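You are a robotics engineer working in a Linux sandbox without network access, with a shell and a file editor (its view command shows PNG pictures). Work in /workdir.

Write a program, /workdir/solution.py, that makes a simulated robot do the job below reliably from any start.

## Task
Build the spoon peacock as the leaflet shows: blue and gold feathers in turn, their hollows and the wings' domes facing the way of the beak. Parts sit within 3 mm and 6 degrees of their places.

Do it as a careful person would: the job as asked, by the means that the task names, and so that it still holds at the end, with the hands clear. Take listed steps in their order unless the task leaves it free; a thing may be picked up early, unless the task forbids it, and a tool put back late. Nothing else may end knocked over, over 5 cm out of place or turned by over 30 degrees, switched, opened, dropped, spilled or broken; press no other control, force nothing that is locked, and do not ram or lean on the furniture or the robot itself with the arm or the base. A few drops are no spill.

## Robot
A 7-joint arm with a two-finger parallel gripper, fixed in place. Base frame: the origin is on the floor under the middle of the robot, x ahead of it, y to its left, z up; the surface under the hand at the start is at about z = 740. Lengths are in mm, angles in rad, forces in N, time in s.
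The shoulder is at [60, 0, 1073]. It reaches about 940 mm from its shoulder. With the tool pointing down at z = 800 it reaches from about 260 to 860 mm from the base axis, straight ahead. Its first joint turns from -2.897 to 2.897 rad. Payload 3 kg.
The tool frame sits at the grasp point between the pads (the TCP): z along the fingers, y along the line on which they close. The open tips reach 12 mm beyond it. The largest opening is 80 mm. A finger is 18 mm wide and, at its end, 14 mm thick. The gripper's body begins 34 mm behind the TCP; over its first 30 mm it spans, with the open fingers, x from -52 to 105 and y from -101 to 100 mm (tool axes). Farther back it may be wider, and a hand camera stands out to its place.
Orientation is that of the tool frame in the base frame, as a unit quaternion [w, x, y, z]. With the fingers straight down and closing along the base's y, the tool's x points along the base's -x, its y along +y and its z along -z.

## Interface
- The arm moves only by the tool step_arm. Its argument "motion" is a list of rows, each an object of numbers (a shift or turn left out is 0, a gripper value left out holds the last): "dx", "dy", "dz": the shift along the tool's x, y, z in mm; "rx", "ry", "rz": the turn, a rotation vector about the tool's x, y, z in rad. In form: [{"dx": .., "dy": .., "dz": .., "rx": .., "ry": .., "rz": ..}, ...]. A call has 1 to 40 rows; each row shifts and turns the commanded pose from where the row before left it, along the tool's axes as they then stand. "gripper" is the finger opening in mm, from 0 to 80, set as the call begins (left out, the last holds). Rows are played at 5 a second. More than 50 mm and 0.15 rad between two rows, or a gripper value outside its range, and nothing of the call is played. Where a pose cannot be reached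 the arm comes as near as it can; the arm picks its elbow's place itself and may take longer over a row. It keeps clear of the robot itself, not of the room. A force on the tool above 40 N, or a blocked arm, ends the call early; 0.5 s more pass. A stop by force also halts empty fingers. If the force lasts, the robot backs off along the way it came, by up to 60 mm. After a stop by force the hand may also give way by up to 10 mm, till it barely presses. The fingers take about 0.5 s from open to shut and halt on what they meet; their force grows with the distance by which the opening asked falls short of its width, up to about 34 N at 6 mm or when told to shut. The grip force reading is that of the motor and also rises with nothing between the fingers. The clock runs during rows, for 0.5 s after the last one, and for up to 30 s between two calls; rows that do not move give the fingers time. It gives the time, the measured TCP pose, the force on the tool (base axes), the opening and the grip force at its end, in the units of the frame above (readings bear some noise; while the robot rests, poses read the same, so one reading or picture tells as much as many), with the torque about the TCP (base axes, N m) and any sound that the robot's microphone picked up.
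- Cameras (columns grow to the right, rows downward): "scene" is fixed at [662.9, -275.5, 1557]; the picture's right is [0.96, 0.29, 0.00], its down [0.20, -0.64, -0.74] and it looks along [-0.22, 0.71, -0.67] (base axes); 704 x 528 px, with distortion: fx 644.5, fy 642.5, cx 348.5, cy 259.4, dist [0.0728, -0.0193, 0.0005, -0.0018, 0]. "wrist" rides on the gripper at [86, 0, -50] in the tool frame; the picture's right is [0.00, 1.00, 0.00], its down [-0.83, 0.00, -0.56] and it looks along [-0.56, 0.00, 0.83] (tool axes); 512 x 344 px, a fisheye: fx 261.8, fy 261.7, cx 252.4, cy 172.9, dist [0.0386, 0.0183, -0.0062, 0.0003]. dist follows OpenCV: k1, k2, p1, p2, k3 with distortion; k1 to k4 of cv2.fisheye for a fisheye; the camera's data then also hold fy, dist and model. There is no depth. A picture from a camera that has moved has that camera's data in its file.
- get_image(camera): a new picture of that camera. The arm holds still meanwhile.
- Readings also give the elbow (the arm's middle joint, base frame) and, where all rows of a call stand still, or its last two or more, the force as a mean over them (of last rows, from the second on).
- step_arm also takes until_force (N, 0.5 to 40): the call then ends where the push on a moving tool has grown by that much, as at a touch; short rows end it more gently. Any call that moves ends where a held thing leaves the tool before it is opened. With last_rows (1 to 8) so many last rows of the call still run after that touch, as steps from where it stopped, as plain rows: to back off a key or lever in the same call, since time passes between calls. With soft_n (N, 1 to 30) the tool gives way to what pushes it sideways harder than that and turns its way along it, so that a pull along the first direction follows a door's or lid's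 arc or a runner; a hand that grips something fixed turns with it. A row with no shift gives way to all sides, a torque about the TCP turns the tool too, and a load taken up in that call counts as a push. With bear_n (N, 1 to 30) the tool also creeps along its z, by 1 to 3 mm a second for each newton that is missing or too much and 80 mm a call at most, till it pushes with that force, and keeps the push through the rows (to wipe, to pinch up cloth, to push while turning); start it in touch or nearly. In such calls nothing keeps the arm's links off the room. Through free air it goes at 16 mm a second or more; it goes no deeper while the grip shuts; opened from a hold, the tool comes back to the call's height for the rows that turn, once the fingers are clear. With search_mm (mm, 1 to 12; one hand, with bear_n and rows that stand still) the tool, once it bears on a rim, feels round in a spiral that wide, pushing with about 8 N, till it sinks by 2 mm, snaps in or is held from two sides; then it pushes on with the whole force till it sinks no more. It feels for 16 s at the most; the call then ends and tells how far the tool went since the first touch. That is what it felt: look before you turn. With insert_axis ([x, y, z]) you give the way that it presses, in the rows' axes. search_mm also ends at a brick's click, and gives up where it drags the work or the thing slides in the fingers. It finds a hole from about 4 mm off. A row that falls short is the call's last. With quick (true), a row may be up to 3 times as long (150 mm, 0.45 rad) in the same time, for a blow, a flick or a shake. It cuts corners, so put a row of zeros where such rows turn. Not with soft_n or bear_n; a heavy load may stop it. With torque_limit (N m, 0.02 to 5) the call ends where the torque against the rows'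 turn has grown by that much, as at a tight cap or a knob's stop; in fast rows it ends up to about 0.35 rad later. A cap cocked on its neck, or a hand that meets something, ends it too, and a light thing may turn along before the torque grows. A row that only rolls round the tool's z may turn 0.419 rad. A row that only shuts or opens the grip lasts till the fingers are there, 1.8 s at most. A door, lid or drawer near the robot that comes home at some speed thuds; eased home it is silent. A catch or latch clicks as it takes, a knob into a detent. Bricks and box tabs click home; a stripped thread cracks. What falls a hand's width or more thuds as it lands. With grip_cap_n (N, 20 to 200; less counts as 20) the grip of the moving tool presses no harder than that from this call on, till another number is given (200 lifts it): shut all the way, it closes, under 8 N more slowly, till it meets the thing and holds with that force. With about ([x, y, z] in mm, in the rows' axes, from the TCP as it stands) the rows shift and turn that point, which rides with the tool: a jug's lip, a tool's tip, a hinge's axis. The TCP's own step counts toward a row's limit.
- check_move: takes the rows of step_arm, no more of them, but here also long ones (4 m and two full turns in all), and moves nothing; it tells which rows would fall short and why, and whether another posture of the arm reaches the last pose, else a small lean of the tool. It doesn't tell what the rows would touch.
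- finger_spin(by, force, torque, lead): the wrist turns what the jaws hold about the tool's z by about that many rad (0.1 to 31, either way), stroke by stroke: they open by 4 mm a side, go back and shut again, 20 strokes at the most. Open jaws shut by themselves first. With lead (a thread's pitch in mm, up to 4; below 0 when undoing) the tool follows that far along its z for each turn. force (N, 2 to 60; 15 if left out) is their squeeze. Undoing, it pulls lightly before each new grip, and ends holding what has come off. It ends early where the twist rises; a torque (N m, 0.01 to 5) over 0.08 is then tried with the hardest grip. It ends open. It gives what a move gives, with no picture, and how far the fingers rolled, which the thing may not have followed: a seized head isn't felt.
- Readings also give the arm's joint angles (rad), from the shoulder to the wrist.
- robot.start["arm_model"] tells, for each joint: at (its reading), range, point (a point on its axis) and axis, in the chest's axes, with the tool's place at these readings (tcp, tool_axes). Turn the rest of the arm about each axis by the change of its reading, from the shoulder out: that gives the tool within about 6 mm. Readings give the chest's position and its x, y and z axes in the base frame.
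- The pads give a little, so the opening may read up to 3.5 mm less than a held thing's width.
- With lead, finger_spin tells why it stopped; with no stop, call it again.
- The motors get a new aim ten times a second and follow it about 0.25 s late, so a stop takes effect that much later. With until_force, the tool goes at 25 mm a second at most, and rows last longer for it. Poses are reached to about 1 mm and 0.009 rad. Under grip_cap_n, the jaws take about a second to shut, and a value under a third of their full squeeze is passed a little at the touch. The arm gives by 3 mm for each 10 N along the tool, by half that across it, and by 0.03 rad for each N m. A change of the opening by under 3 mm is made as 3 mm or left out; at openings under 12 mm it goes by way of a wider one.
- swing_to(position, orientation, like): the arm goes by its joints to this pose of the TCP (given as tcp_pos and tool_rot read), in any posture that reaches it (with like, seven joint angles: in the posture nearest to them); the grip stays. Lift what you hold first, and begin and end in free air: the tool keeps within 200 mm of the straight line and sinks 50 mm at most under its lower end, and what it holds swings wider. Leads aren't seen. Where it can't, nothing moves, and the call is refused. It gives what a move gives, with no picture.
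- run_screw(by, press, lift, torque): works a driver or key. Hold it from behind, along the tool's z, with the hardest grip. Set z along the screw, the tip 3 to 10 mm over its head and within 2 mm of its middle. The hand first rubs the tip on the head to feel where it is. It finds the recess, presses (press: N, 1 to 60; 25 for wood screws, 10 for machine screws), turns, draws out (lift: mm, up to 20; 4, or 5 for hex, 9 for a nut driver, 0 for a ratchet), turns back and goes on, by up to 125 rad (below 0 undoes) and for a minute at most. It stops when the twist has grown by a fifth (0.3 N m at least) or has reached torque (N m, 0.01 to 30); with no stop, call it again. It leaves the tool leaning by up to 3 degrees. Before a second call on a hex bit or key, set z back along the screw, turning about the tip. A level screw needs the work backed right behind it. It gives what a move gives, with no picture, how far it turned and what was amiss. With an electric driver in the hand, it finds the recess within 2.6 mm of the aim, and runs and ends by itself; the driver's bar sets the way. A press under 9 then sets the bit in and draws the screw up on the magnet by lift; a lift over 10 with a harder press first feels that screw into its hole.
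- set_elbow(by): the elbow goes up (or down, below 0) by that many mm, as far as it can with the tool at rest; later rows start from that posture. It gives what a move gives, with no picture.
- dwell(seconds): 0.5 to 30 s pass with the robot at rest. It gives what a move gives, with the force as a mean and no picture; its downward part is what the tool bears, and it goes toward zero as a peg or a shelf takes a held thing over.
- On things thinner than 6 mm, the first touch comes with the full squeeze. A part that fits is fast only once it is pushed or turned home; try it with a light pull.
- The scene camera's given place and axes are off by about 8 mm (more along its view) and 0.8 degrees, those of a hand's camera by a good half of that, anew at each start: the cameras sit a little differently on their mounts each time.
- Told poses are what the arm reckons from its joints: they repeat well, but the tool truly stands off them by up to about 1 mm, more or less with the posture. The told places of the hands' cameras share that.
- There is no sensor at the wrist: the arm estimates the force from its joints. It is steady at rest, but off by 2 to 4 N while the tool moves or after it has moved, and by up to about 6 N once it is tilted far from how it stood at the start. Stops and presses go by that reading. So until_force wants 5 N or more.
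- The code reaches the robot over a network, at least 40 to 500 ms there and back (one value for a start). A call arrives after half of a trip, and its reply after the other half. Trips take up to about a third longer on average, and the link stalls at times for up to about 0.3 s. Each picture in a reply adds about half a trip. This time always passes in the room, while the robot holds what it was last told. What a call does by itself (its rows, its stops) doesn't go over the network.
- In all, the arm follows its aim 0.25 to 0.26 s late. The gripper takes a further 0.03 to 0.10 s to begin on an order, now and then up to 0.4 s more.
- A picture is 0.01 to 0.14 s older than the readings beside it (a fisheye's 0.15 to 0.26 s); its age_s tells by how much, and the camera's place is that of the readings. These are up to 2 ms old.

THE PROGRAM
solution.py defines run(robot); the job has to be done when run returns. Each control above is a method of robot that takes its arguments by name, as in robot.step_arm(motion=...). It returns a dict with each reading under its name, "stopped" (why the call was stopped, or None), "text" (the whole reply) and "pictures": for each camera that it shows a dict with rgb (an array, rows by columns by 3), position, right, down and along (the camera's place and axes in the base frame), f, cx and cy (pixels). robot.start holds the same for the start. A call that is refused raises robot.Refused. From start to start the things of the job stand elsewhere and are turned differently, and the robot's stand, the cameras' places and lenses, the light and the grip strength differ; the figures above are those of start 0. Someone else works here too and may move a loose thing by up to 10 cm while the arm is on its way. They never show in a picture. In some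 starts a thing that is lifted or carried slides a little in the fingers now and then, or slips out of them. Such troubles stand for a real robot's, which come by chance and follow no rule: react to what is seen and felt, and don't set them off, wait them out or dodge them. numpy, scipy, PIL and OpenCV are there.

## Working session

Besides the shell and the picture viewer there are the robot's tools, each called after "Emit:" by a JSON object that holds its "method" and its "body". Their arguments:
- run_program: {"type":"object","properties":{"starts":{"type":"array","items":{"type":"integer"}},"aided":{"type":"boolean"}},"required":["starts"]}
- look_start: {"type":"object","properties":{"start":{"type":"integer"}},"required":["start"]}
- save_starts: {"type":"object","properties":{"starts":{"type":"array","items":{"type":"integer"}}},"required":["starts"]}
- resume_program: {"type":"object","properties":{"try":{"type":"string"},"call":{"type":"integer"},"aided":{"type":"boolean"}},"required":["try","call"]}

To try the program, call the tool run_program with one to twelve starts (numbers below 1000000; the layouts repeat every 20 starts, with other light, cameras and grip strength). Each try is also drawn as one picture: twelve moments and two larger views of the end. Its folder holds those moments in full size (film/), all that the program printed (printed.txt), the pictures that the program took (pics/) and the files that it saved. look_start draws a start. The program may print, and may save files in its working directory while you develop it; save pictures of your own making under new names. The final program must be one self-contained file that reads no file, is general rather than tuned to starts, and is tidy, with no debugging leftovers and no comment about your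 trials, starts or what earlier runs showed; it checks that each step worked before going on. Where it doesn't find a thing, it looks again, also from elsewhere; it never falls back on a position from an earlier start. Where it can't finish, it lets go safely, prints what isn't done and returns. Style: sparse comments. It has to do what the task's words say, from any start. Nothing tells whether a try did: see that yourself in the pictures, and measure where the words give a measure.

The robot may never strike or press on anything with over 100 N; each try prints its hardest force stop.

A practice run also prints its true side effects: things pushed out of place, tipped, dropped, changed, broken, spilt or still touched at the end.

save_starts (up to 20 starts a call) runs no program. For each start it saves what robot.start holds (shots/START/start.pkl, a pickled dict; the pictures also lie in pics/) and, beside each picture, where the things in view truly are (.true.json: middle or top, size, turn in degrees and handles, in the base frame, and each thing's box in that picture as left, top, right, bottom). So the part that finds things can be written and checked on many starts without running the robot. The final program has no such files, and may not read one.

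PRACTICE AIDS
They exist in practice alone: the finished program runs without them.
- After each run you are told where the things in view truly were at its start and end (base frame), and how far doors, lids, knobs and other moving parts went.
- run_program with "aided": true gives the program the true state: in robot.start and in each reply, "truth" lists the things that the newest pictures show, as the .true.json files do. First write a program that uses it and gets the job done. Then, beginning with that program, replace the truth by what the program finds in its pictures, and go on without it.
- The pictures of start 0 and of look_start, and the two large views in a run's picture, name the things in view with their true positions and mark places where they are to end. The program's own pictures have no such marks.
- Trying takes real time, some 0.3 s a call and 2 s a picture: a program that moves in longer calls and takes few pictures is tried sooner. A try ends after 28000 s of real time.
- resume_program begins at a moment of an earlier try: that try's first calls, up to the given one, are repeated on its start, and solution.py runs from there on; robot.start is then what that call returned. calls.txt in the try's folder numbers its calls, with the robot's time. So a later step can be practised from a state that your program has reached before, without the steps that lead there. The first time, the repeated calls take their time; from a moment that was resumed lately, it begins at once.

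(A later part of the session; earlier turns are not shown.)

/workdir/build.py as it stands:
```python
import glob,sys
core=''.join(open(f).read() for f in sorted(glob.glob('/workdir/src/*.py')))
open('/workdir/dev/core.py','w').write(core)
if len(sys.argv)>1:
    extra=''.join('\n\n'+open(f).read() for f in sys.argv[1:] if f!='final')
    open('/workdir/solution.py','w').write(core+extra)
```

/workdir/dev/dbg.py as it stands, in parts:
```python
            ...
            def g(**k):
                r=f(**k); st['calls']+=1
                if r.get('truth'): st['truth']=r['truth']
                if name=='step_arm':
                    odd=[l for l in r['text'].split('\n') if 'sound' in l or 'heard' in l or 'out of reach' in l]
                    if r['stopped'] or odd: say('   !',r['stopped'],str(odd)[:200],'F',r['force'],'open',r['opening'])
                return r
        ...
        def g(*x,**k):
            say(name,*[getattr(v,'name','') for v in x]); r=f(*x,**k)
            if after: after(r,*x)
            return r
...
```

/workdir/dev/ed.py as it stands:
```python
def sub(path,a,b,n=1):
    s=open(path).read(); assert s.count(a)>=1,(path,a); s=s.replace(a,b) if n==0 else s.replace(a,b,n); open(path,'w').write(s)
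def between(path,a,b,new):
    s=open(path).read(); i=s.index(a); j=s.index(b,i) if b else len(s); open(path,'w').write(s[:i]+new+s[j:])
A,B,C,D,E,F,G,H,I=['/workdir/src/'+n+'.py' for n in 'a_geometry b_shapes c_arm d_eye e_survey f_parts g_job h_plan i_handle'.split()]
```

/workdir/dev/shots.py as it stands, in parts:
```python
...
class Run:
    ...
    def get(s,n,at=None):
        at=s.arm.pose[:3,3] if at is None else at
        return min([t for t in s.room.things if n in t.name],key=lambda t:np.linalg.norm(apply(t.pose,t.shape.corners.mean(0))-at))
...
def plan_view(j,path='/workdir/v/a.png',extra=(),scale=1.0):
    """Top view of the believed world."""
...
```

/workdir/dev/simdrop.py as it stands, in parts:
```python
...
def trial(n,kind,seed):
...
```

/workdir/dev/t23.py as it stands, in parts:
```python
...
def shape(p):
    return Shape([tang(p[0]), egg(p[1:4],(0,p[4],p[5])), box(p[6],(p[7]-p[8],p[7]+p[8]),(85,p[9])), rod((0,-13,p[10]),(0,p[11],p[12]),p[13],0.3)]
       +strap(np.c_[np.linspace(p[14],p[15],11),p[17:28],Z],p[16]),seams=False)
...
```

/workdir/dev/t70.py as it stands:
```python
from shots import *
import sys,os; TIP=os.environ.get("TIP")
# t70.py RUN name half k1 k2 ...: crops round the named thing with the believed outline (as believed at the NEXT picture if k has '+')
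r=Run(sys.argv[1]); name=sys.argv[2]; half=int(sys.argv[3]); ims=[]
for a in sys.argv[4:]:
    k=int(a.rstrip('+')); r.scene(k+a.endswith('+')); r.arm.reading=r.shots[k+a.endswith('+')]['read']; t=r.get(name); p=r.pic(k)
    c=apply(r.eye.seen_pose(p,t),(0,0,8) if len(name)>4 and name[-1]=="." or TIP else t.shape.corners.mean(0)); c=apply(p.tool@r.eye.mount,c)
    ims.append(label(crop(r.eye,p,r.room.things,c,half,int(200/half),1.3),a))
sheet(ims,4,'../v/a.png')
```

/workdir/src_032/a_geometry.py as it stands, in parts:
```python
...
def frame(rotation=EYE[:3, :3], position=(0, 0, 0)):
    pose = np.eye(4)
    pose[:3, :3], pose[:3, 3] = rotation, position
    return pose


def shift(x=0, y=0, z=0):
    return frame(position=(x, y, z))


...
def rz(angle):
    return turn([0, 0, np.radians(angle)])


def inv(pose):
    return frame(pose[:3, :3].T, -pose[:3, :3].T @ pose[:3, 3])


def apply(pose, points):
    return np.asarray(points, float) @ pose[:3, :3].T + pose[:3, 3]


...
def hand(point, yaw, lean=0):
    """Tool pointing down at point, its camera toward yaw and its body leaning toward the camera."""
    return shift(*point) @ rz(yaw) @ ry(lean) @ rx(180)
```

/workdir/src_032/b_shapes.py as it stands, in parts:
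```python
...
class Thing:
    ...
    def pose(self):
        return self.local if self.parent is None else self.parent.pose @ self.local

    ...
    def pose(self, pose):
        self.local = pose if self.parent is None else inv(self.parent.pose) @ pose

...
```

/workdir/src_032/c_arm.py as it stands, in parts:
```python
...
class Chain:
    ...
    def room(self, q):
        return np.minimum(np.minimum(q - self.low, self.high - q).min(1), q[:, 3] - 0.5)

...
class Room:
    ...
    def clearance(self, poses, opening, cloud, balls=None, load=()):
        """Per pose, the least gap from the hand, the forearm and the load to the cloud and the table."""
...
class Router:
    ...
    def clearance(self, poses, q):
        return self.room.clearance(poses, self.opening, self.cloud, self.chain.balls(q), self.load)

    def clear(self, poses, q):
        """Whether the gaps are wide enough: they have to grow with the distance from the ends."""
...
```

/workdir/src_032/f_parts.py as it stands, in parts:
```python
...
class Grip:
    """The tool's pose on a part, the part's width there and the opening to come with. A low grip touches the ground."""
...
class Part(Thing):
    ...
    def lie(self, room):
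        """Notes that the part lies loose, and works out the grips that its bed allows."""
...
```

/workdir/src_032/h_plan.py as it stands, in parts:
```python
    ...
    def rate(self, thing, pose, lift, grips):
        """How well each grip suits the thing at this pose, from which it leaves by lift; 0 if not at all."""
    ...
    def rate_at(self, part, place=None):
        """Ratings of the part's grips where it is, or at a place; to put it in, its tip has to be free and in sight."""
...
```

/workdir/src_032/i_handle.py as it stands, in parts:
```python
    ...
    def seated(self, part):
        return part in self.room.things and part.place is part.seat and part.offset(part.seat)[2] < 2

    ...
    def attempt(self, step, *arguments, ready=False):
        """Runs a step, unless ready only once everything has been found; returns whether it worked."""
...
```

```bash
cd /workdir && cat src/a_geometry.py && cat > dev/t75.py <<'E'
from shots import *
import sys,os
for d in sorted(glob.glob(f'/workdir/runs/{sys.argv[1]}*')):
    r=Run(os.path.basename(d)); worst={}
    for k,s in enumerate(r.shots):
        for n,P,h in s['things']:
            e=np.abs(P[:3,:3].T@P[:3,:3]-np.eye(3)).max()
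            if e>worst.get(n,(1e-7,))[0]: worst[n]=(e,k)
    print(os.path.basename(d),{n:f'{e:.0e}@{k}' for n,(e,k) in worst.items()})
E
cd dev && python t75.py 032; python t75.py 031
```

```text
"""Builds the spoon peacock.

Lengths are in mm and angles in degrees, except for joint angles and rotation vectors.
Poses are 4x4 matrices. In the frame of every part, z is up and the beak's way is -y.
"""
import itertools
from collections import Counter
from contextlib import suppress

import cv2
import numpy as np
from scipy.spatial import ConvexHull, cKDTree
from scipy.spatial.transform import Rotation

EYE = np.eye(4)


class Trouble(Exception):
    """A step did not work."""


class Moved(Trouble):
    """Something is not where it was last seen."""


class NoWay(Trouble):
    """The arm cannot get to a pose."""


class Slipped(Trouble):
    """What was held has turned in the fingers, or left them."""

    def __init__(self, thing, how):
        super().__init__(f"the {thing.name} {how}")
        self.thing = thing


# ---------------------------------------------------------------- geometry

def unit(v):
    v = np.asarray(v, float)
    return v / np.maximum(np.linalg.norm(v, axis=-1, keepdims=True), 1e-12)


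def frame(rotation=EYE[:3, :3], position=(0, 0, 0)):
    pose = np.eye(4)
    pose[:3, :3], pose[:3, 3] = rotation, position
    return pose


def shift(x=0, y=0, z=0):
    return frame(position=(x, y, z))


def turn(vector):
    return frame(Rotation.from_rotvec(vector).as_matrix())


def rx(angle):
    return turn([np.radians(angle), 0, 0])


def ry(angle):
    return turn([0, np.radians(angle), 0])


def rz(angle):
    return turn([0, 0, np.radians(angle)])


def inv(pose):
    return frame(pose[:3, :3].T, -pose[:3, :3].T @ pose[:3, 3])


def apply(pose, points):
    return np.asarray(points, float) @ pose[:3, :3].T + pose[:3, 3]


def rotvec(poses):
    return Rotation.from_matrix(poses[..., :3, :3]).as_rotvec()


def twist(x):
    """Pose from a shift and a rotation vector in degrees."""
    return shift(*x[:3]) @ turn(np.radians(x[3:]))


def untwist(pose):
    return np.r_[pose[:3, 3], np.degrees(rotvec(pose))]


def bearing(v):
    return np.degrees(np.arctan2(v[1], v[0]))


def ranked(items, merits, count=6):
    """The best items that have any merit."""
    return [items[k] for k in np.argsort(merits)[::-1][:count] if merits[k] > 0]


def raised(pose, height):
    return shift(z=height) @ pose


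def line(a, b, step, angle):
    """Poses from a (left out) to b, at most step and angle apart."""
    d, w = b[:3, 3] - a[:3, 3], rotvec(inv(a) @ b)
    n = int(np.ceil(max(np.linalg.norm(d) / step, np.degrees(np.linalg.norm(w)) / angle, 1)))
    return [shift(*(d * t)) @ a @ turn(w * t) for t in np.arange(1, n + 1) / n]


def hand(point, yaw, lean=0):
    """Tool pointing down at point, its camera toward yaw and its body leaning toward the camera."""
    return shift(*point) @ rz(yaw) @ ry(lean) @ rx(180)
032_start200 {}
032_start201 {'neck': '4e-03@194'}
032_start202 {}
032_start203 {'neck': '2e-07@259'}
032_start204 {}
032_start205 {'blue feather': '1e-03@103', 'neck': '1e-04@208'}
032_start206 {}
032_start207 {'neck': '1e-06@208'}
032_start208 {}
032_start209 {}
032_start210 {}
032_start211 {}
031_start112 {}
031_start113 {}
031_start114 {'wing': '9e-07@215'}
031_start115 {}
031_start116 {'wing': '6e-03@260'}
031_start117 {}
031_start118 {}
031_start119 {}
031_start120 {'neck': '5e-05@155'}
031_start121 {}
031_start122 {}
031_start123 {}
```

```bash
cd /workdir && PYTHONPATH=dev python - <<'E'
from ed import *
sub(A,'''def inv(pose):
    return frame(pose[:3, :3].T, -pose[:3, :3].T @ pose[:3, 3])


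''','')
sub(A,'import numpy as np\n','import numpy as np\nfrom numpy.linalg import inv\n')
E
python build.py; cd dev; python - <<'E'
from shots import *
r=Run('032_start201')
for k in (176,178,181,183,187,189,193,195):
    for n,P,h in r.shots[k]['things']:
        if n=='neck': print(k,np.abs(P[:3,:3].T@P[:3,:3]-np.eye(3)).max())
E
TIP=1 python t70.py 032_start201 neck 40 178 181 182 183 187 189 193 195
```

```text
176 1.1202943017707412e-09
178 2.061318449264604e-09
181 2.4942285770102046e-07
183 2.4942285747897586e-07
187 3.0171785966315312e-05
189 3.0171785966093267e-05
193 0.0036539718973527258
195 0.003653971897352948
```

View /workdir/v/a.png

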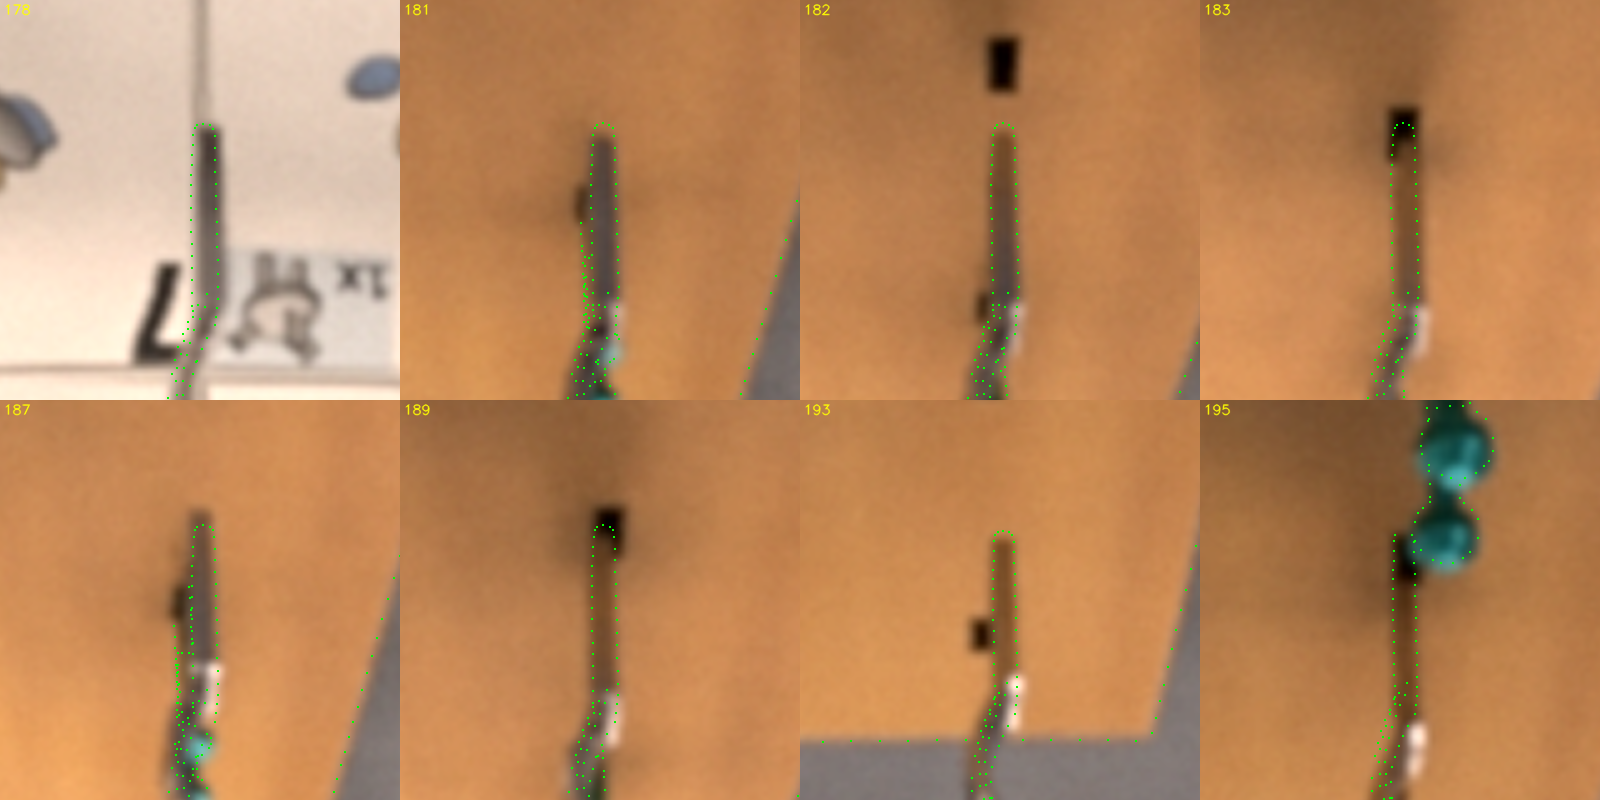

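```bash
cd /workdir && cat src/e_survey.py && sed -n 1,96p src/b_shapes.py
```

```text
# ---------------------------------------------------------------- finding things on the table

def level(reach, angle, sag=0.0):
    """Slack of a thing that stands on the table."""
    return (reach, reach, sag, sag / 5, sag / 5, angle), EYE


class Finder:
    """Lays pictures onto a level plane and matches templates there."""

    def __init__(self, eye, centre):
        self.eye, self.centre = eye, np.array(centre[:2])

    def plane(self, pictures, height, cell, feature):
        """A feature of the log colours over the plane, as the mean of the pictures that show each place."""
        steps = np.arange(-720, 721, cell)
        x, y = np.meshgrid(self.centre[0] + steps, self.centre[1] + steps)
        grid = np.dstack([x, y, np.full(x.shape, self.eye.room.table + height)])
        middle = np.linalg.norm(grid[..., :2] - self.centre, axis=2) < 300
        total, weight = np.zeros(x.shape), np.zeros(x.shape)
        for picture in pictures:
            points = apply(inv(picture.tool @ self.eye.mount), grid)
            pixels = picture.project(points)
            colours = np.log(sample(cv2.GaussianBlur(picture.rgb, (0, 0), cell / 4), pixels) + 8)
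            free = sample(self.eye.cover(picture, self.eye.room.things), pixels, cv2.INTER_NEAREST) == 0
            free &= picture.inside(pixels)
            if (free & middle).any():
                share = free / (points ** 2).sum(2) ** 2
                total += share * feature(colours, colours[free & middle])
                weight += share
        return grid, (total / np.maximum(weight, 1e-20)).astype(np.float32)

    @staticmethod
    def match(grid, feature, templates, count, allowed=True):
        """The best places for the templates: merit, place and which template."""
        best, which = np.full(feature.shape, -np.inf), np.zeros(feature.shape, int)
        for index, template in enumerate(templates):
            answer = cv2.filter2D(feature, -1, template.astype(np.float32))
            which[answer > best], best = index, np.maximum(best, answer)
        best = np.where(allowed, best, -np.inf)
        for _ in range(count):
            at = np.unravel_index(best.argmax(), best.shape)
            yield best[at], grid[at], which[at]
            best[np.linalg.norm(grid - grid[at], axis=2) < 50] = -np.inf

    def boards(self, pictures, thing, centre, reach):
        """Likely poses of a wooden board within reach of the centre, by its warm colour."""
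        def warmth(colours, usual):
            return np.clip((colours @ (1, 0, -1) - np.quantile(usual @ (1, 0, -1), 0.3)) / 0.3 - 0.6, 0, 1)

        width, depth, height = thing.shape.corners[:8].max(0)
        x, y = np.abs(np.meshgrid(*[np.arange(-190, 191, 5)] * 2))
        inside = (x < width) & (y < depth)
        ring = (x < width + 30) & (y < depth + 30) & ~inside
        template, middle = inside / inside.sum() - 0.6 * ring / ring.sum(), (len(inside) - 1) / 2
        turned = (cv2.warpAffine(template, cv2.getRotationMatrix2D((middle, middle), -yaw, 1), template.shape)
                  for yaw in range(0, 180, 3))
        grid, feature = self.plane(pictures, height, 5, warmth)
        found = self.match(grid, feature, turned, 2, np.linalg.norm(grid[..., :2] - centre, axis=2) < reach)
        return [(merit, shift(*place[:2], self.eye.room.table) @ rz(3 * index + angle))
                for merit, place, index in found for angle in range(0, 360, 90 if width - depth < 10 else 180)]

    def sheet(self, pictures):
        """The likeliest pose of the leaflet: white on its face, and not white beside it."""
        x, y = np.reshape(np.meshgrid((-245, -195, -100, 0, 100, 195, 245), (-25, 12, 70, 150, 280)), (2, -1))
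        probes = np.c_[x, np.where(y > 0, y / 2, y), np.maximum(y, 0) * 0.866]
        signs = np.where((abs(x) < 210) & (y > 0), 1, -1)
        maps = []
        for picture in pictures:
            light = cv2.morphologyEx(cv2.blur(picture.rgb.min(2), (3, 3)), cv2.MORPH_CLOSE, np.ones((9, 9)))
            white = np.clip(4 * np.log((light + 1) / (1.6 * np.quantile(light, 0.4) + 1)), -1, 1).astype(np.float32)
            maps.append(cv2.GaussianBlur(white * (self.eye.cover(picture, self.eye.room.things) == 0), (0, 0), 2))
        random, elite = np.random.default_rng(0), np.array([[*1.3 * self.centre, bearing(self.centre) - 90]])
        for count, spread in ((12000, 200), (3000, 50), (1500, 20), (1000, 8), (1000, 3)):
            tries = elite[random.integers(len(elite), size=count)] + random.normal(size=(count, 3)) * (spread, spread, spread / 8)
            turns = Rotation.from_euler("z", tries[:, 2:], degrees=True).as_matrix()
            points = probes @ turns.transpose(0, 2, 1) + (tries * (1, 1, 0) + (0, 0, self.eye.room.table))[:, None]
            merit = sum(sample(white, p.project(apply(inv(p.tool @ self.eye.mount), points))) @ signs
                        for p, white in zip(pictures, maps))
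            elite = tries[np.argsort(-merit)[:count // 100]]
        return [(1, shift(x, y, self.eye.room.table) @ rz(yaw)) for x, y, yaw in elite[:3]]

    @staticmethod
    def odd(colours, window):
        return colours - cv2.medianBlur((colours * 45).astype(np.uint8), window) / 45

    def specks(self, pictures):
        """Places of small golden spots on the table."""
        def gold(colours, _):
            return np.clip(self.odd(colours, 17) @ (0.7, 0.3, -1), 0, 0.5)

        radius = np.hypot(*np.mgrid[-12:13, -12:13])
        template = (radius < 2.5) / (radius < 2.5).sum() - 3 * (radius > 5) / (radius > 5).sum()
        found = list(self.match(*self.plane(pictures, 4, 2.5, gold), [template], 4))
        return [place for merit, place, _ in found if merit > 0.4 * found[0][0]]

    def oddness(self, picture, grid, cell, width):
        """For the table and each board: its height, and maps of where it shows and how odd it looks there."""
        points, window = apply(inv(picture.tool @ self.eye.mount), grid), 2 * int(width / cell) + 1
        pixels = picture.project(points)
        colours = np.log(sample(cv2.GaussianBlur(picture.rgb, (0, 0), cell / 4), pixels) + 8)
        shown = picture.inside(pixels)
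        shown[shown] = ~self.eye.hidden(picture, apply(inv(picture.tool @ self.eye.mount), grid[shown] + (0, 0, 1.5)))
        for ground in np.unique(grid[..., 2]):
            free = cv2.erode((shown & (grid[..., 2] == ground)).astype(np.float32), np.ones((5, 5)))
            blurred = [cv2.blur(layer, (window, window)) for layer in (colours * free[..., None], free + 1e-6)]
            odd = self.odd(np.where(free[..., None], colours, blurred[0] / blurred[1][..., None]), window)
            odd = np.hypot(odd.mean(2) / 0.35, (odd[..., 0] - odd[..., 2]) / 0.25).clip(0, 1) ** 2
            yield ground, (np.dstack([free, free * odd]) * 1e5 / (points ** 2).sum(2, keepdims=True)).astype(np.float32)

    def strays(self, pictures, thing, rests, spot, reach, cell):
        """Likely poses of a small thing that lies within reach of the spot, in one of its resting poses."""
        steps = np.arange(-reach - 90, reach + 90, cell)
        grid = np.dstack(np.meshgrid(spot[0] + steps, spot[1] + steps, [0.0]))
        grid[..., 2] = self.eye.room.ground(grid)
        maps = [((p.tool @ self.eye.mount)[:3, 3], *layer) for p in pictures for layer in self.oddness(p, grid, cell, 100 if thing.name in ("fan", "body") else 55)]
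        near = (np.abs(grid - spot)[..., :2].max(2) < reach) & (np.hypot(grid[..., 0], grid[..., 1]) > 230)
        found, likely = [], np.clip(1.2 - self.eye.room.outside(grid) / 350, 0.1, 1) if reach > 100 else 1
        for rest in rests:
            poses, templates = zip(*(self.template(thing.shape, rz(yaw) @ rest, cell) for yaw in range(0, 360, 6)))
            for level in np.unique(grid[near, 2]):
                plane = grid * (1, 1, 0) + (0, 0, level + np.ptp(apply(rest, thing.shape.corners)[:, 2]) / 2)
                total = sum(sample(layer, (eye - grid[0, 0] + (plane - eye) * (eye[2] - ground) / (eye[2] - plane[0, 0, 2]))[..., :2] / cell)
                            for eye, ground, layer in maps)
                allowed = near & (cv2.dilate(np.uint8(grid[..., 2] == level), np.ones((int(30 / cell),) * 2)) > 0)
                found += [(merit, shift(*place) @ poses[index]) for merit, place, index
                          in self.match(plane, likely * total[..., 1] / (total[..., 0] + 0.01), templates, reach // 25, allowed)]
        return sorted(found, key=lambda item: -item[0])

    @staticmethod
    def template(shape, pose, cell):
        """The pose about its middle, and how it looks from above: a core with a halo."""
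        points, half = apply(pose, shape.points), int(85 / cell)
        middle = (points.min(0) + points.max(0)) / 2
        mask = np.zeros((2 * half + 1,) * 2, np.uint8)
        for index in range(len(shape.faces)):
            corners = ((points - middle)[shape.owner == index, :2] / cell + half) * 8
            cv2.fillConvexPoly(mask, cv2.convexHull(corners.astype(np.int32)), 255, cv2.LINE_AA, 3)
        core = cv2.GaussianBlur(mask / 255, (0, 0), 0.7) ** 2
        halo = cv2.GaussianBlur(mask / 255, (0, 0), 9 / cell) * (cv2.dilate(mask, np.ones((5, 5))) == 0)
        return shift(*-middle) @ pose, core / core.sum() - halo / halo.sum()


# ---------------------------------------------------------------- shapes

def box(x, y, z):
    """Corners of a box; a single number is a half width."""
    return np.array(list(itertools.product(*[(-s, s) if np.isscalar(s) else s for s in (x, y, z)])), float)


def lathe(profile, n=20):
    angles = np.arange(n) * 2 * np.pi / n
    return np.array([(r * np.cos(a), r * np.sin(a), z) for r, z in profile for a in angles])


def egg(radii, centre, n=20):
    h = np.linspace(-np.pi / 2, np.pi / 2, n // 2 + 1)
    return lathe(zip(np.cos(h) + 1e-3, np.sin(h)), n) * radii + centre


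def rod(a, b, radius, end_radius=None, n=8):
    axis = np.subtract(b, a)
    z = unit(axis)
    x = unit(np.cross(z, [0.3, 0.5, 0.8]))
    profile = [(radius, 0), (end_radius or radius, np.linalg.norm(axis))]
    return apply(frame(np.c_[x, np.cross(z, x), z], a), lathe(profile, n))


def strap(knots, thickness):
    """Solids along (half width, y, z) knots, with an oval section."""
    knots = np.array(knots, float)
    across = np.cross(unit(np.gradient(knots * (0, 1, 1), axis=0)), (1, 0, 0))
    t = (np.arange(10)[:, None] + 0.5) * np.pi / 5
    rings = [knot * (0, 1, 1) + knot * (1, 0, 0) * np.cos(t) + thickness / 2 * way * np.sin(t)
             for knot, way in zip(knots, across)]
    return [np.vstack(pair) for pair in zip(rings, rings[1:])]


def bowl(width, length, centre, depth):
    """A spoon's bowl, with its dome at y = depth."""
    t = np.arange(28) * 2 * np.pi / 28
    outline = np.c_[width * np.sin(t) * (1 - 0.17 * np.cos(t)), 0 * t, length * np.cos(t)]
    rings = [(1, -0.85 * np.sign(depth))] + [(s, depth * (1 - s ** 2.4)) for s in (1, 0.9, 0.75, 0.55, 0.3, 0.05)]
    return np.vstack([outline * s + (0, y, centre) for s, y in rings])


class Shape:
    """A union of convex solids: its edges serve the eye, its skin the clearance checks."""

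    def __init__(self, solids, edge_step=1.5, skin_step=4.0, seams=True):
        self.corners = np.vstack(solids)
        self.faces, edges, skin = [], [], []
        for index, solid in enumerate(solids):
            hull = ConvexHull(solid)
            planes = hull.equations
            self.faces.append(planes[np.unique(planes.round(4), axis=0, return_index=True)[1]])
            for face, (triangle, neighbours) in enumerate(zip(hull.simplices, hull.neighbors)):
                skin.append(self.fill(solid[triangle], skin_step))
                for k, other in enumerate(neighbours):
                    if other > face and planes[face, :3] @ planes[other, :3] < 0.99999:
                        a, b = solid[np.delete(triangle, k)]
                        length = np.linalg.norm(b - a)
                        n = max(1, round(length / edge_step))
                        edges += [np.r_[a + (b - a) * (i + 0.5) / n, unit(b - a), planes[face, :3],
                                        planes[other, :3], length / n, index] for i in range(n)]
        edges = np.array(edges)
        for index, planes in enumerate(self.faces):
            outside = (edges[:, :3] @ planes[:, :3].T + planes[:, 3]).max(1) > (-0.02 if seams else 0.02)
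            edges = edges[outside | (edges[:, 13] == index)]
        self.points, self.tangents, self.left, self.right = np.split(edges[:, :12], 4, axis=1)
        self.lengths, self.owner = edges[:, 12], edges[:, 13]
        self.crease = (self.left * self.right).sum(1) < 0.6
        self.lengths = self.lengths * np.where(np.abs(self.points / (4.1, 1.1, 2.1)).max(1) < 1, 4, 1)  # a tang's tip counts more
        skin = np.vstack([self.corners] + skin)
        self.skin = skin[np.unique((skin / skin_step).round(), axis=0, return_index=True)[1]]
        self.middle = self.skin.mean(0)
        self.balls = [(s.mean(0), np.linalg.norm(s - s.mean(0), axis=1).max()) for s in solids]

    @staticmethod
    def fill(triangle, step):
        n = int(np.linalg.norm(triangle - np.roll(triangle, 1, 0), axis=1).max() / step) + 1
        i, j = np.triu_indices(n + 1)
        return np.c_[i, j - i, n - j] / n @ triangle

    def hides(self, points, eye, owner=None):
        hidden = np.zeros(len(points), bool)
        sight = unit(points - eye)
        for index, (planes, (centre, radius)) in enumerate(zip(self.faces, self.balls)):
            near = (sight @ (centre - eye)) ** 2 > (centre - eye) @ (centre - eye) - radius ** 2
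            near = np.flatnonzero(near if owner is None else near & (owner != index))
            if not len(near):
                continue
            a = points[near] @ planes[:, :3].T + planes[:, 3] + 0.05
            b = planes[:, :3] @ eye + planes[:, 3] + 0.05
            t = a / np.where(a == b, 1e-9, a - b)
            hidden[near] |= np.where(b < a, t, 0).max(1).clip(0) < np.where(b > a, t, 1).min(1).clip(None, 1)
        return hidden
```

```bash
cd /workdir && cat runs/03[012]_*/log.txt | grep TROUBLE | sed -E 's/.*TROUBLE //; s/\[.*//' | sort | uniq -c | sort -rn | head -50; echo; for d in runs/03[012]_*; do echo -n "$(basename $d):$(grep -c 'slipped out' $d/log.txt) "; done
```

```text
     29 Trouble the tube did not go in 
     26 NoWay a pose is out of reach 
     11 Trouble the wing did not go in 
     11 Moved the plinth is not where it was 
      8 Trouble the neck did not go in 
      6 Trouble the blue feather seems to have slid in the fingers 
      5 Slipped the wing slipped out of the fingers 
      5 Slipped the tube slipped out of the fingers 
      5 Slipped the neck slipped out of the fingers 
      4 Trouble the neck seems to have slid in the fingers 
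      3 Trouble the gold feather seems to have slid in the fingers 
      2 Trouble the neck did not get between the fingers 
      2 Trouble the crest seems to have slid in the fingers 
      2 Trouble the blue feather did not go in 
      2 Slipped the gold feather slipped out of the fingers 
      1 Trouble there is no room for the peacock 
      1 Trouble the wing seems to have slid in the fingers 
      1 Trouble the wing lies out of the hand's reach 
      1 Trouble the wing is not where it was put 
      1 Trouble the tube is not where it was put 
      1 Trouble the tube did not get between the fingers 
      1 Trouble the gold feather did not go in 
      1 Slipped the plinth slipped out of the fingers 
      1 Slipped the blue feather slipped out of the fingers 
      1 NoWay no clear way was found 

030_start100:0 030_start101:0 030_start102:0 030_start103:0 030_start104:0 030_start105:0 030_start106:1 030_start107:0 030_start108:2 030_start109:0 030_start110:0 030_start111:0 031_start112:0 031_start113:0 031_start114:4 031_start115:0 031_start116:1 031_start117:0 031_start118:0 031_start119:1 031_start120:0 031_start121:0 031_start122:1 031_start123:0 032_start200:0 032_start201:0 032_start202:0 032_start203:2 032_start204:0 032_start205:2 032_start206:1 032_start207:2 032_start208:1 032_start209:0 032_start210:0 032_start211:1 
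```

```bash
cd /workdir && python build.py final && awk 'length>125{print FILENAME": "FNR": "length}' src/*.py; python -m pyflakes solution.py 2>&1 | head; grep -n "level" src/*.py | cut -c1-150; cat dev/run2.py
```

```text
src/b_shapes.py: 72: 130
src/c_arm.py: 128: 140
src/e_survey.py: 77: 130
src/e_survey.py: 118: 164
src/e_survey.py: 125: 141
src/e_survey.py: 129: 129
src/f_parts.py: 9: 127
src/f_parts.py: 11: 126
src/f_parts.py: 134: 126
src/g_job.py: 116: 127
src/g_job.py: 119: 127
src/g_job.py: 209: 127
src/h_plan.py: 75: 136
src/h_plan.py: 96: 130
src/h_plan.py: 179: 132
src/h_plan.py: 189: 129
src/i_handle.py: 110: 129
src/i_handle.py: 333: 129
python3.13: No module named pyflakes
src/e_survey.py:5:def level(reach, angle, sag=0.0):
src/e_survey.py:11:    """Lays pictures onto a level plane and matches templates there."""
src/e_survey.py:123:            for level in np.unique(grid[near, 2]):
src/e_survey.py:124:                plane = grid * (1, 1, 0) + (0, 0, level + np.ptp(apply(rest, thing.shape.corners)[:, 2]) / 2)
src/e_survey.py:127:                allowed = near & (cv2.dilate(np.uint8(grid[..., 2] == level), np.ones((int(30 / cell),) * 2)) > 0)
src/g_job.py:39:        return level(2 * scale, scale, 0.3)
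src/g_job.py:216:                                         level - lowest(part.shape, way)) @ way)
src/g_job.py:217:                           for way in turns for level, (merit, pose) in blots.items()]
src/h_plan.py:251:        levels = ((0.22, 25), (0.1, 15), (0.03, 6))[len(self.group(plinth)) > 1:]
src/h_plan.py:252:        for demands, (k, goal) in itertools.product(levels, enumerate(options)):
def inject(j, robot, chance):
    """Practice only: opens the fingers on the way, to try the recovery."""
    a=j.arm; rnd=np.random.default_rng(int(robot.start['pictures']['scene']['rgb'].sum())+SEED); st=dict(left=1e9,moving=False,n=Counter())
    pick=j.pick
    def pick2(p,g):
        st['left']=rnd.uniform(30,450) if rnd.uniform()<chance.get(p.kind,0.3)*0.4**st['n'][p] else 1e9
        return pick(p,g)
    j.pick=pick2
    travel=a.travel
    def travel2(g):
        st['moving']=True
        try: travel(g)
        finally: st['moving']=False
    a.travel=travel2
    play=a.play
    def play2(poses,**o):
        if st['moving'] and isinstance(a.held,Part) and st['left']<1e8:
            P=np.array([a.aim]+list(poses))[:,:3,3]; d=np.cumsum(np.linalg.norm(np.diff(P,axis=0),axis=1)); k=int(np.searchsorted(d,st['left']))
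            st['left']-=d[-1]
            if k<len(poses):
                st['left']=1e9; st['n'][a.held]+=1
                if k: play(poses[:k])
                j.say('DROP',a.held.name,a.pose[:3,3],'rel',apply(inv(j.plinth.pose),a.pose[:3,3]))
                play([poses[k]]*2,gripper=float(min(80,a.opening+10))); a.grip(0)
                return False
        return play(poses,**o)
    a.play=play2
    attempt=j.attempt; fails=Counter()
    def attempt2(step,*x,**k):
        r=attempt(step,*x,**k)
        p=next((p for p in j.parts if not j.seated(p)),None)
        fails[p]+=not r
        if j.losses>=3 or fails[p]>=14: j.losses=9
        return r
    j.attempt=attempt2
SEED=1
def run(robot):
    j=rig(robot); inject(j,robot,dict(fan=.3,feather=.22,tube=.3,body=.35,wing=.35,neck=.35,crest=.4))
    guarded(j,lambda:(j.build(),j.finish()))
```

```bash
cd /workdir/dev && cat t58.py; cat > t76.py <<'E'
import simdrop,os
from simdrop import *
np.set_printoptions(precision=2,suppress=True,linewidth=200)
simdrop.STEPS=0
for a in sys.argv[1:]:
    n,kind,seed,*rest=a.split(':'); n=int(n)
    if rest: os.environ['REST']=rest[0]
    else: os.environ.pop('REST',None)
    j,part,pose,row=trial(n,kind,n*100+int(seed)+len(kind)); part.lie(j.room); j.room.things.append(part)
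    points=apply(part.pose,part.shape.skin); res=collections.Counter(); clear=collections.Counter()
    cloud=j.room.cloud([part]); cloud=cloud[np.linalg.norm(cloud-points.mean(0),axis=1)<270]
    for end in (0,-.35,.35):
        near=apply(part.pose,part.shape.middle+(0,0,end*np.ptp(part.shape.corners[:,2])))
        heights=points[:,2]-0.4*np.linalg.norm(points-near,axis=1)
        spot=np.r_[points[heights>heights.max()-2.5,:2].mean(0),points[heights.argmax(),2]]
        for roll in (0,20,-20,40,-40,90):
            G=[]
            for yaw,lean in itertools.product(range(0,360,15),(0,-25,-45,-60,-72,15,30,45)):
                P=hand(spot,yaw,lean)@rz(roll); c=np.sign(-P[2,:2].round(2))*(9.5,12)
                G.append(Grip(inv(part.pose)@P@shift(*-c,-12),0,0))
            m=j.rate(part,part.pose,(0,0,8),G); res[end,roll]+=(m>0).sum()
            clear[end,roll]+=(j.room.clearance([part.pose@g.pose for g in G],0,cloud)>.3).sum()
    print(a,apply(inv(j.plinth.pose)@pose,part.shape.middle),(inv(j.plinth.pose)@pose)[:3,2],'ok',{k:int(v) for k,v in res.items() if v},'clear',{k:int(v) for k,v in clear.items() if v})
E
OMP_NUM_THREADS=1 python t76.py 6:wing:1 14:wing:1 3:wing:2:0 11:wing:2:0 13:wing:2:0
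```

```text
from simdrop import *
from shots import plan_view
from why import explain
def case(a,steps=0):
    n,kind,s=a.split(':'); n=int(n); import simdrop
    simdrop.STEPS=steps
    j,part,pose,row=trial(n,kind,n*100+int(s)+len(kind)); print(a,row)
    if not steps: part.pose=pose; part.lie(j.room)
    if part not in j.room.things: j.room.things.append(part)
    return j,part
if __name__=='__main__':
  ims=[]
  for a in sys.argv[1:]:
    j,part=case(a); pose=part.pose
    print('here',j.rate_at(part).round(2),'r',np.hypot(*pose[:2,3]).round(),'up',pose[2,:3])
    im=plan_view(j,extra=[apply(pose,part.shape.skin)],scale=.8); ims.append(cv2.resize(im,(640,480)))
    if part.kind=='tube' and pose[2,2]>.9: explain(j,part,None,range(3,20,4))
  cv2.imwrite('../v/a.png',np.vstack([np.hstack((ims+ims[:1])[k:k+2]) for k in range(0,len(ims),2)]))
6:wing:1 [ 51.53 -41.15  30.54] [-0.29 -0.96 -0.  ] ok {(0, 0): 13, (0, 20): 21, (0, -20): 12, (0, 40): 10, (0, -40): 4, (0, 90): 8, (-0.35, 0): 11, (-0.35, 20): 8, (-0.35, -20): 3, (-0.35, 40): 1, (0.35, 0): 22, (0.35, 20): 20, (0.35, -20): 16, (0.35, 40): 14, (0.35, -40): 13, (0.35, 90): 12} clear {(0, 0): 31, (0, 20): 27, (0, -20): 31, (0, 40): 13, (0, -40): 10, (0, 90): 16, (-0.35, 0): 22, (-0.35, 20): 11, (-0.35, -20): 16, (-0.35, 40): 1, (-0.35, -40): 1, (0.35, 0): 36, (0.35, 20): 29, (0.35, -20): 31, (0.35, 40): 17, (0.35, -40): 17, (0.35, 90): 22}
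14:wing:1 [ 46.98 -24.18  30.56] [ 0.79  0.62 -0.  ] ok {(0, 0): 10, (0, 20): 12, (0, -20): 11, (0, 40): 4, (0, -40): 3, (0, 90): 3, (-0.35, 0): 14, (-0.35, 20): 12, (-0.35, -20): 8, (-0.35, 40): 3, (-0.35, -40): 1, (0.35, 0): 7, (0.35, 20): 4, (0.35, -20): 9, (0.35, 90): 4} clear {(0, 0): 15, (0, 20): 13, (0, -20): 16, (0, 40): 4, (0, -40): 3, (0, 90): 4, (-0.35, 0): 23, (-0.35, 20): 19, (-0.35, -20): 13, (-0.35, 40): 4, (-0.35, -40): 1, (0.35, 0): 11, (0.35, 20): 4, (0.35, -20): 11, (0.35, -40): 1, (0.35, 90): 8}
3:wing:2:0 [55.12 46.81 30.5 ] [-0.82  0.57 -0.  ] ok {(0, 20): 1, (-0.35, 0): 1, (-0.35, 20): 1, (0.35, 0): 1, (0.35, 20): 2} clear {(0, 0): 6, (0, 20): 12, (0, -20): 4, (-0.35, 0): 6, (-0.35, 20): 8, (-0.35, -20): 1, (0.35, 0): 12, (0.35, 20): 13, (0.35, -20): 5, (0.35, 40): 1, (0.35, -40): 2}
11:wing:2:0 [31.42 28.77 30.58] [ 0.13 -0.99 -0.  ] ok {(0, 20): 1, (-0.35, 0): 2, (-0.35, 20): 1, (0.35, 0): 1, (0.35, -20): 1} clear {(0, 0): 2, (0, 20): 5, (-0.35, 0): 4, (-0.35, 20): 5, (-0.35, -20): 2, (0.35, 0): 1, (0.35, -20): 1}
13:wing:2:0 [86.99 40.79 19.36] [ 0.78  0.39 -0.49] ok {(0, 0): 1, (0, 20): 5, (0, -20): 1, (-0.35, 0): 1, (-0.35, 20): 3, (0.35, 20): 5, (0.35, -20): 1} clear {(0, 0): 6, (0, 20): 8, (0, -20): 3, (-0.35, 0): 1, (-0.35, 20): 5, (0.35, 20): 8, (0.35, -20): 3, (0.35, -40): 1}
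```

```bash
cd /workdir/dev && cat > t77.py <<'E'
import simdrop,os
from simdrop import *
from shots import plan_view
np.set_printoptions(precision=2,suppress=True,linewidth=200)
simdrop.STEPS=0; ims=[]
for a in sys.argv[1:]:
    n,kind,seed,*rest=a.split(':'); n=int(n)
    if rest: os.environ['REST']=rest[0]
    else: os.environ.pop('REST',None)
    j,part,pose,row=trial(n,kind,n*100+int(seed)+len(kind)); part.lie(j.room); j.room.things.append(part); trail=[]
    ims.append(cv2.resize(plan_view(j,extra=[apply(pose,part.shape.skin)],scale=.8),(640,480)))
    for k in range(5):
        t0=time.time(); ok=j.attempt(j.advance,part,0)
        print(a,k,ok,j.row[-2:],apply(inv(j.plinth.pose)@part.pose,part.shape.middle),(inv(j.plinth.pose)@part.pose)[2,:3],'grips',len(part.grips),'here',j.rate_at(part).max().round(2),round(time.time()-t0))
        if j.seated(part): break
cv2.imwrite('../v/a.png',np.vstack([np.hstack((ims+ims[:1])[k:k+2]) for k in range(0,len(ims),2)]))
E
OMP_NUM_THREADS=1 python t77.py 6:wing:1 14:wing:1 13:wing:2:0
```

```text
6:wing:1 0 True ['RAKE'] [  19.88 -156.97    2.97] [ 0. -1. -0.] grips 18 here 0.37 17
6:wing:1 1 True ['RAKE', 'wi10>T'] [240.37  12.45  22.96] [-0. -1. -0.] grips 18 here 0.56 3
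6:wing:1 2 True ['wi10>T', 'wi9>T'] [240.34  12.42  22.96] [ 0. -1. -0.] grips 18 here 0.56 4
6:wing:1 3 True ['wi9>T', 'wi9>T'] [240.38  12.42  22.96] [-0. -1. -0.] grips 18 here 0.56 4
6:wing:1 4 True ['wi9>T', 'wi8>b'] [ -0.05 -39.91 163.5 ] [0. 0. 1.] grips 5 here 0.89 4
the wing lies out of the hand's reach
14:wing:1 0 False ['RAKE', '!the wing lies out of t@raking!'] [ 46.98 -24.18  30.56] [ 0. -1. -0.] grips 18 here 0.0 12
the wing lies out of the hand's reach
14:wing:1 1 False ['RAKE', '!the wing lies out of t@raking!'] [ 46.98 -24.18  30.56] [ 0. -1. -0.] grips 18 here 0.0 0
the wing lies out of the hand's reach
14:wing:1 2 False ['RAKE', '!the wing lies out of t@raking!'] [ 46.98 -24.18  30.56] [ 0. -1. -0.] grips 18 here 0.0 12
the wing lies out of the hand's reach
14:wing:1 3 False ['RAKE', '!the wing lies out of t@raking!'] [ 46.98 -24.18  30.56] [ 0. -1. -0.] grips 18 here 0.0 0
the wing lies out of the hand's reach
14:wing:1 4 False ['RAKE', '!the wing lies out of t@raking!'] [ 46.98 -24.18  30.56] [ 0. -1. -0.] grips 18 here 0.0 12
13:wing:2:0 0 True ['pl'] [  62.79 -106.33   19.36] [-0.2  -0.85 -0.49] grips 21 here 0.8 5
13:wing:2:0 1 True ['pl', 'RAKE'] [ 182.78 -103.55    4.17] [-0.07 -1.   -0.01] grips 13 here 0.0 6
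13:wing:2:0 2 True ['RAKE', 'wi9>b'] [ -0.05 -39.91 163.5 ] [0. 0. 1.] grips 5 here 1.0 6
there is no room for the peacock
13:wing:2:0 3 False ['wi9>b', '!there is no room for t@plinth_plan!'] [ -0.05 -39.91 163.5 ] [0. 0. 1.] grips 5 here 1.0 0
there is no room for the peacock
13:wing:2:0 4 False ['!there is no room for t@plinth_plan!', '!there is no room for t@plinth_plan!'] [ -0.05 -39.91 163.5 ] [0. 0. 1.] grips 5 here 1.0 0
```

View /workdir/v/a.png

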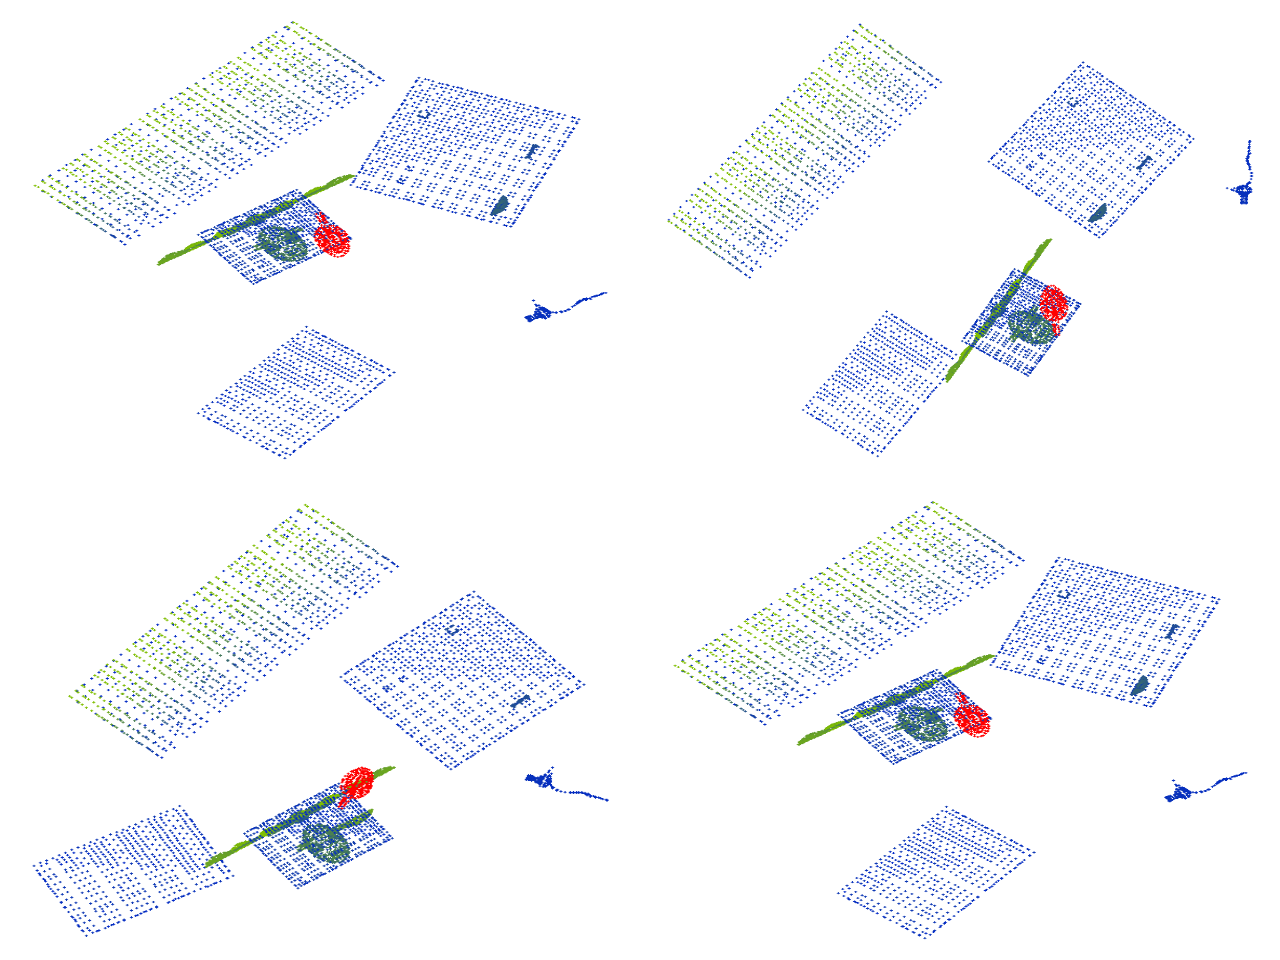

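```bash
cd /workdir/dev && python - <<'E'
from core import *
for lean in (-45,15):
    pose=hand((0,0,0),0,lean)@shift(9.5*np.sign(lean),0,-12)
    print(lean,apply(pose,[(-9.5,0,12),(9.5,0,12)]).round(1).tolist())
E
cd ..; grep -h -B3 -A6 "rake " runs/03[012]_*/log.txt | grep "rake\|lying\|    \[" | cut -c1-140 | head -50
```

```text
-45 [[-13.4, 0.0, -13.4], [0.0, 0.0, 0.0]]
15 [[0.0, 0.0, 0.0], [18.4, 0.0, -4.9]]
1141.6 c646    [590.8 476.3 742.7  80.5 -24.  -37.1] truth [237.   54.2   3.3] off [-0.5 -0.9  0. ] tilt 82 vs 82.1
1141.6 c646 rake wing
1170.9 c653    raked to [584.4 558.5 742.7]
1186.9 c659    lying 222 [553.6 521.3 747.4] 1.14 [-0.1  1.   0.1] truth [214.8 130.1   3.2] off [-0.2 -0.7  0.4] tilt 82 vs 82.0
1186.9 c659    [589.4 553.5 742.5  79.9 -27.  -41.3] truth [214.8 130.1   3.2] off [-0.2 -0.7  0.4] tilt 82 vs 82.0
 805.4 c501    [750.  183.2 762.1 -83.9  42.7 -43.1] truth [372.1 109.   26.1] off [-0.4 -0.2 -0.4] tilt 90 vs 91.2
 805.4 c501 rake wing
 832.1 c508    raked to [660.  263.6 762.1]
 842.3 c514    lying 174 [699.7 291.7 763.1] 1.06 [ 0. -1. -0.] truth [264.7  86.5  26. ] off [-0.8  0.2 -0.5] tilt 90 vs 91.8
 842.3 c514    [671.3 256.6 762.9 -84.7  41.7 -40.5] truth [264.7  86.5  26. ] off [-0.8  0.2 -0.5] tilt 90 vs 91.8
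 842.3 c514 rake wing
 871.7 c521    raked to [741.  260.7 762.9]
 884.4 c527    lying 177 [779.4 290.3 763.4] 1.05 [ 0. -1. -0.] truth [300.5 144.5  25.9] off [ 0.8  0.2 -0.5] tilt 90 vs 91.1
 884.4 c527    [738.3 262.1 762.4 -84.9  40.3 -42.5] truth [300.5 144.5  25.9] off [ 0.8  0.2 -0.5] tilt 90 vs 91.1
 884.4 c527 rake wing
 915.4 c534    raked to [669.  258.1 762.4]
 928.1 c540    lying 180 [707.6 287.5 763.5] 1.08 [ 0. -1. -0.] truth [266.2  90.4  26. ] off [-0.1 -0.2  0.3] tilt 90 vs 91.4
 928.1 c540    [674.6 257.2 762.3 -84.6  40.8 -40.1] truth [266.2  90.4  26. ] off [-0.1 -0.2  0.3] tilt 90 vs 91.4
 928.1 c540 rake wing
 954.8 c547    raked to [737.6 229.8 762.3]
 964.5 c553    lying 183 [775.6 259.9 763.1] 1.0 [-0. -1. -0.] truth [321.7 126.   26. ] off [-0.3  0.9  0. ] tilt 90 vs 91.2
 964.5 c553    [735.3 233.1 763.2 -83.8  42.2 -40.8] truth [321.7 126.   26. ] off [-0.3  0.9  0. ] tilt 90 vs 91.2
 964.5 c553 rake wing
 997.1 c561    raked to [764.  170.3 763.2]
1011.1 c567    lying 186 [802.8 199.5 764.2] 1.02 [-0. -1. -0.] truth [384.7 114.8  26.1] off [ 0.1 -0.4 -0.7] tilt 90 vs 90.5
1011.1 c567    [762.2 176.5 761.5 -83.   42.7 -42. ] truth [384.7 114.8  26.1] off [ 0.1 -0.4 -0.7] tilt 90 vs 90.5
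1011.1 c567 rake wing
1040.1 c574    raked to [723.  119.2 761.5]
1055.2 c581    lying 189 [762.3 147.6 763. ] 0.96 [-0. -1. -0.] truth [408.8  55.2  26.3] off [ 0.  0. -0.] tilt 90 vs 91.0
1055.2 c581    [726.3 122.6 762.1 -82.7  44.1 -42. ] truth [408.8  55.2  26.3] off [ 0.  0. -0.] tilt 90 vs 91.0
1055.2 c581 rake wing
1080.5 c588    raked to [756.  137.3 762.1]
1092.3 c594    lying 192 [795.8 165.1 763.3] 0.95 [ 0. -1. -0.] truth [413.7  84.7  26.2] off [ 0.3 -0.4 -0. ] tilt 90 vs 90.5
1092.3 c594    [753.5 135.4 761.4 -83.4  42.1 -43.2] truth [413.7  84.7  26.2] off [ 0.3 -0.4 -0. ] tilt 90 vs 90.5
1092.3 c594 rake wing
1118.5 c601    raked to [729.3 112.4 761.4]
1129.8 c607    lying 195 [768.8 140.6 763. ] 0.95 [-0. -1. -0.] truth [417.9  52.5  25.3] off [-0.6  0.6 -0.4] tilt 90 vs 91.1
1129.8 c607    [730.  113.3 761.9 -82.2  45.  -40.7] truth [417.9  52.5  25.3] off [-0.6  0.6 -0.4] tilt 90 vs 91.1
1129.8 c607 rake wing
1158.9 c615    raked to [763.2 174.4 761.9]
1172.4 c621    lying 198 [802.9 202.2 762.9] 0.92 [-0. -1. -0.] truth [395.8 104.6  25.2] off [-0.1  0.5 -0.8] tilt 90 vs 90.5
1172.4 c621    [766.7 154.6 761.3 -85.7  33.3 -30.8] truth [395.8 104.6  25.2] off [-0.1  0.5 -0.8] tilt 90 vs 90.5
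1172.4 c621 rake wing
1200.2 c628    raked to [723.4  99.2 761.3]
1211.7 c634    lying 201 [755.2 135.9 762.9] 0.62 [-0. -1. -0.] truth [407.2  68.5  18.3] off [ 2.   7.5 -0.1] tilt 72 vs 90.1
1227.3 c640    lying 204 [774.  161.8 762.9] 0.64 [-0. -1. -0.] truth [407.2  68.5  18.3] off [ 2.2  7.4 -1.9] tilt 72 vs 90.1
1259.3 c652    lying 210 [709.9 417.5 743. ] 0.55 [-0.3 -1.   0. ] truth [253.1  38.6  46.2] off [ 16.5 -44.9 -71.8] tilt 3 vs 87.7
1418.2 c716    [744.9 127.5 740.7 -67.3  30.2 -31.1] truth [403.5  69.8  18.4] off [-0.4 -1.  -0.6] tilt 72 vs 72.7
1418.2 c716 rake wing
1440.5 c723    raked to [734.5  94.9 740.7]
```

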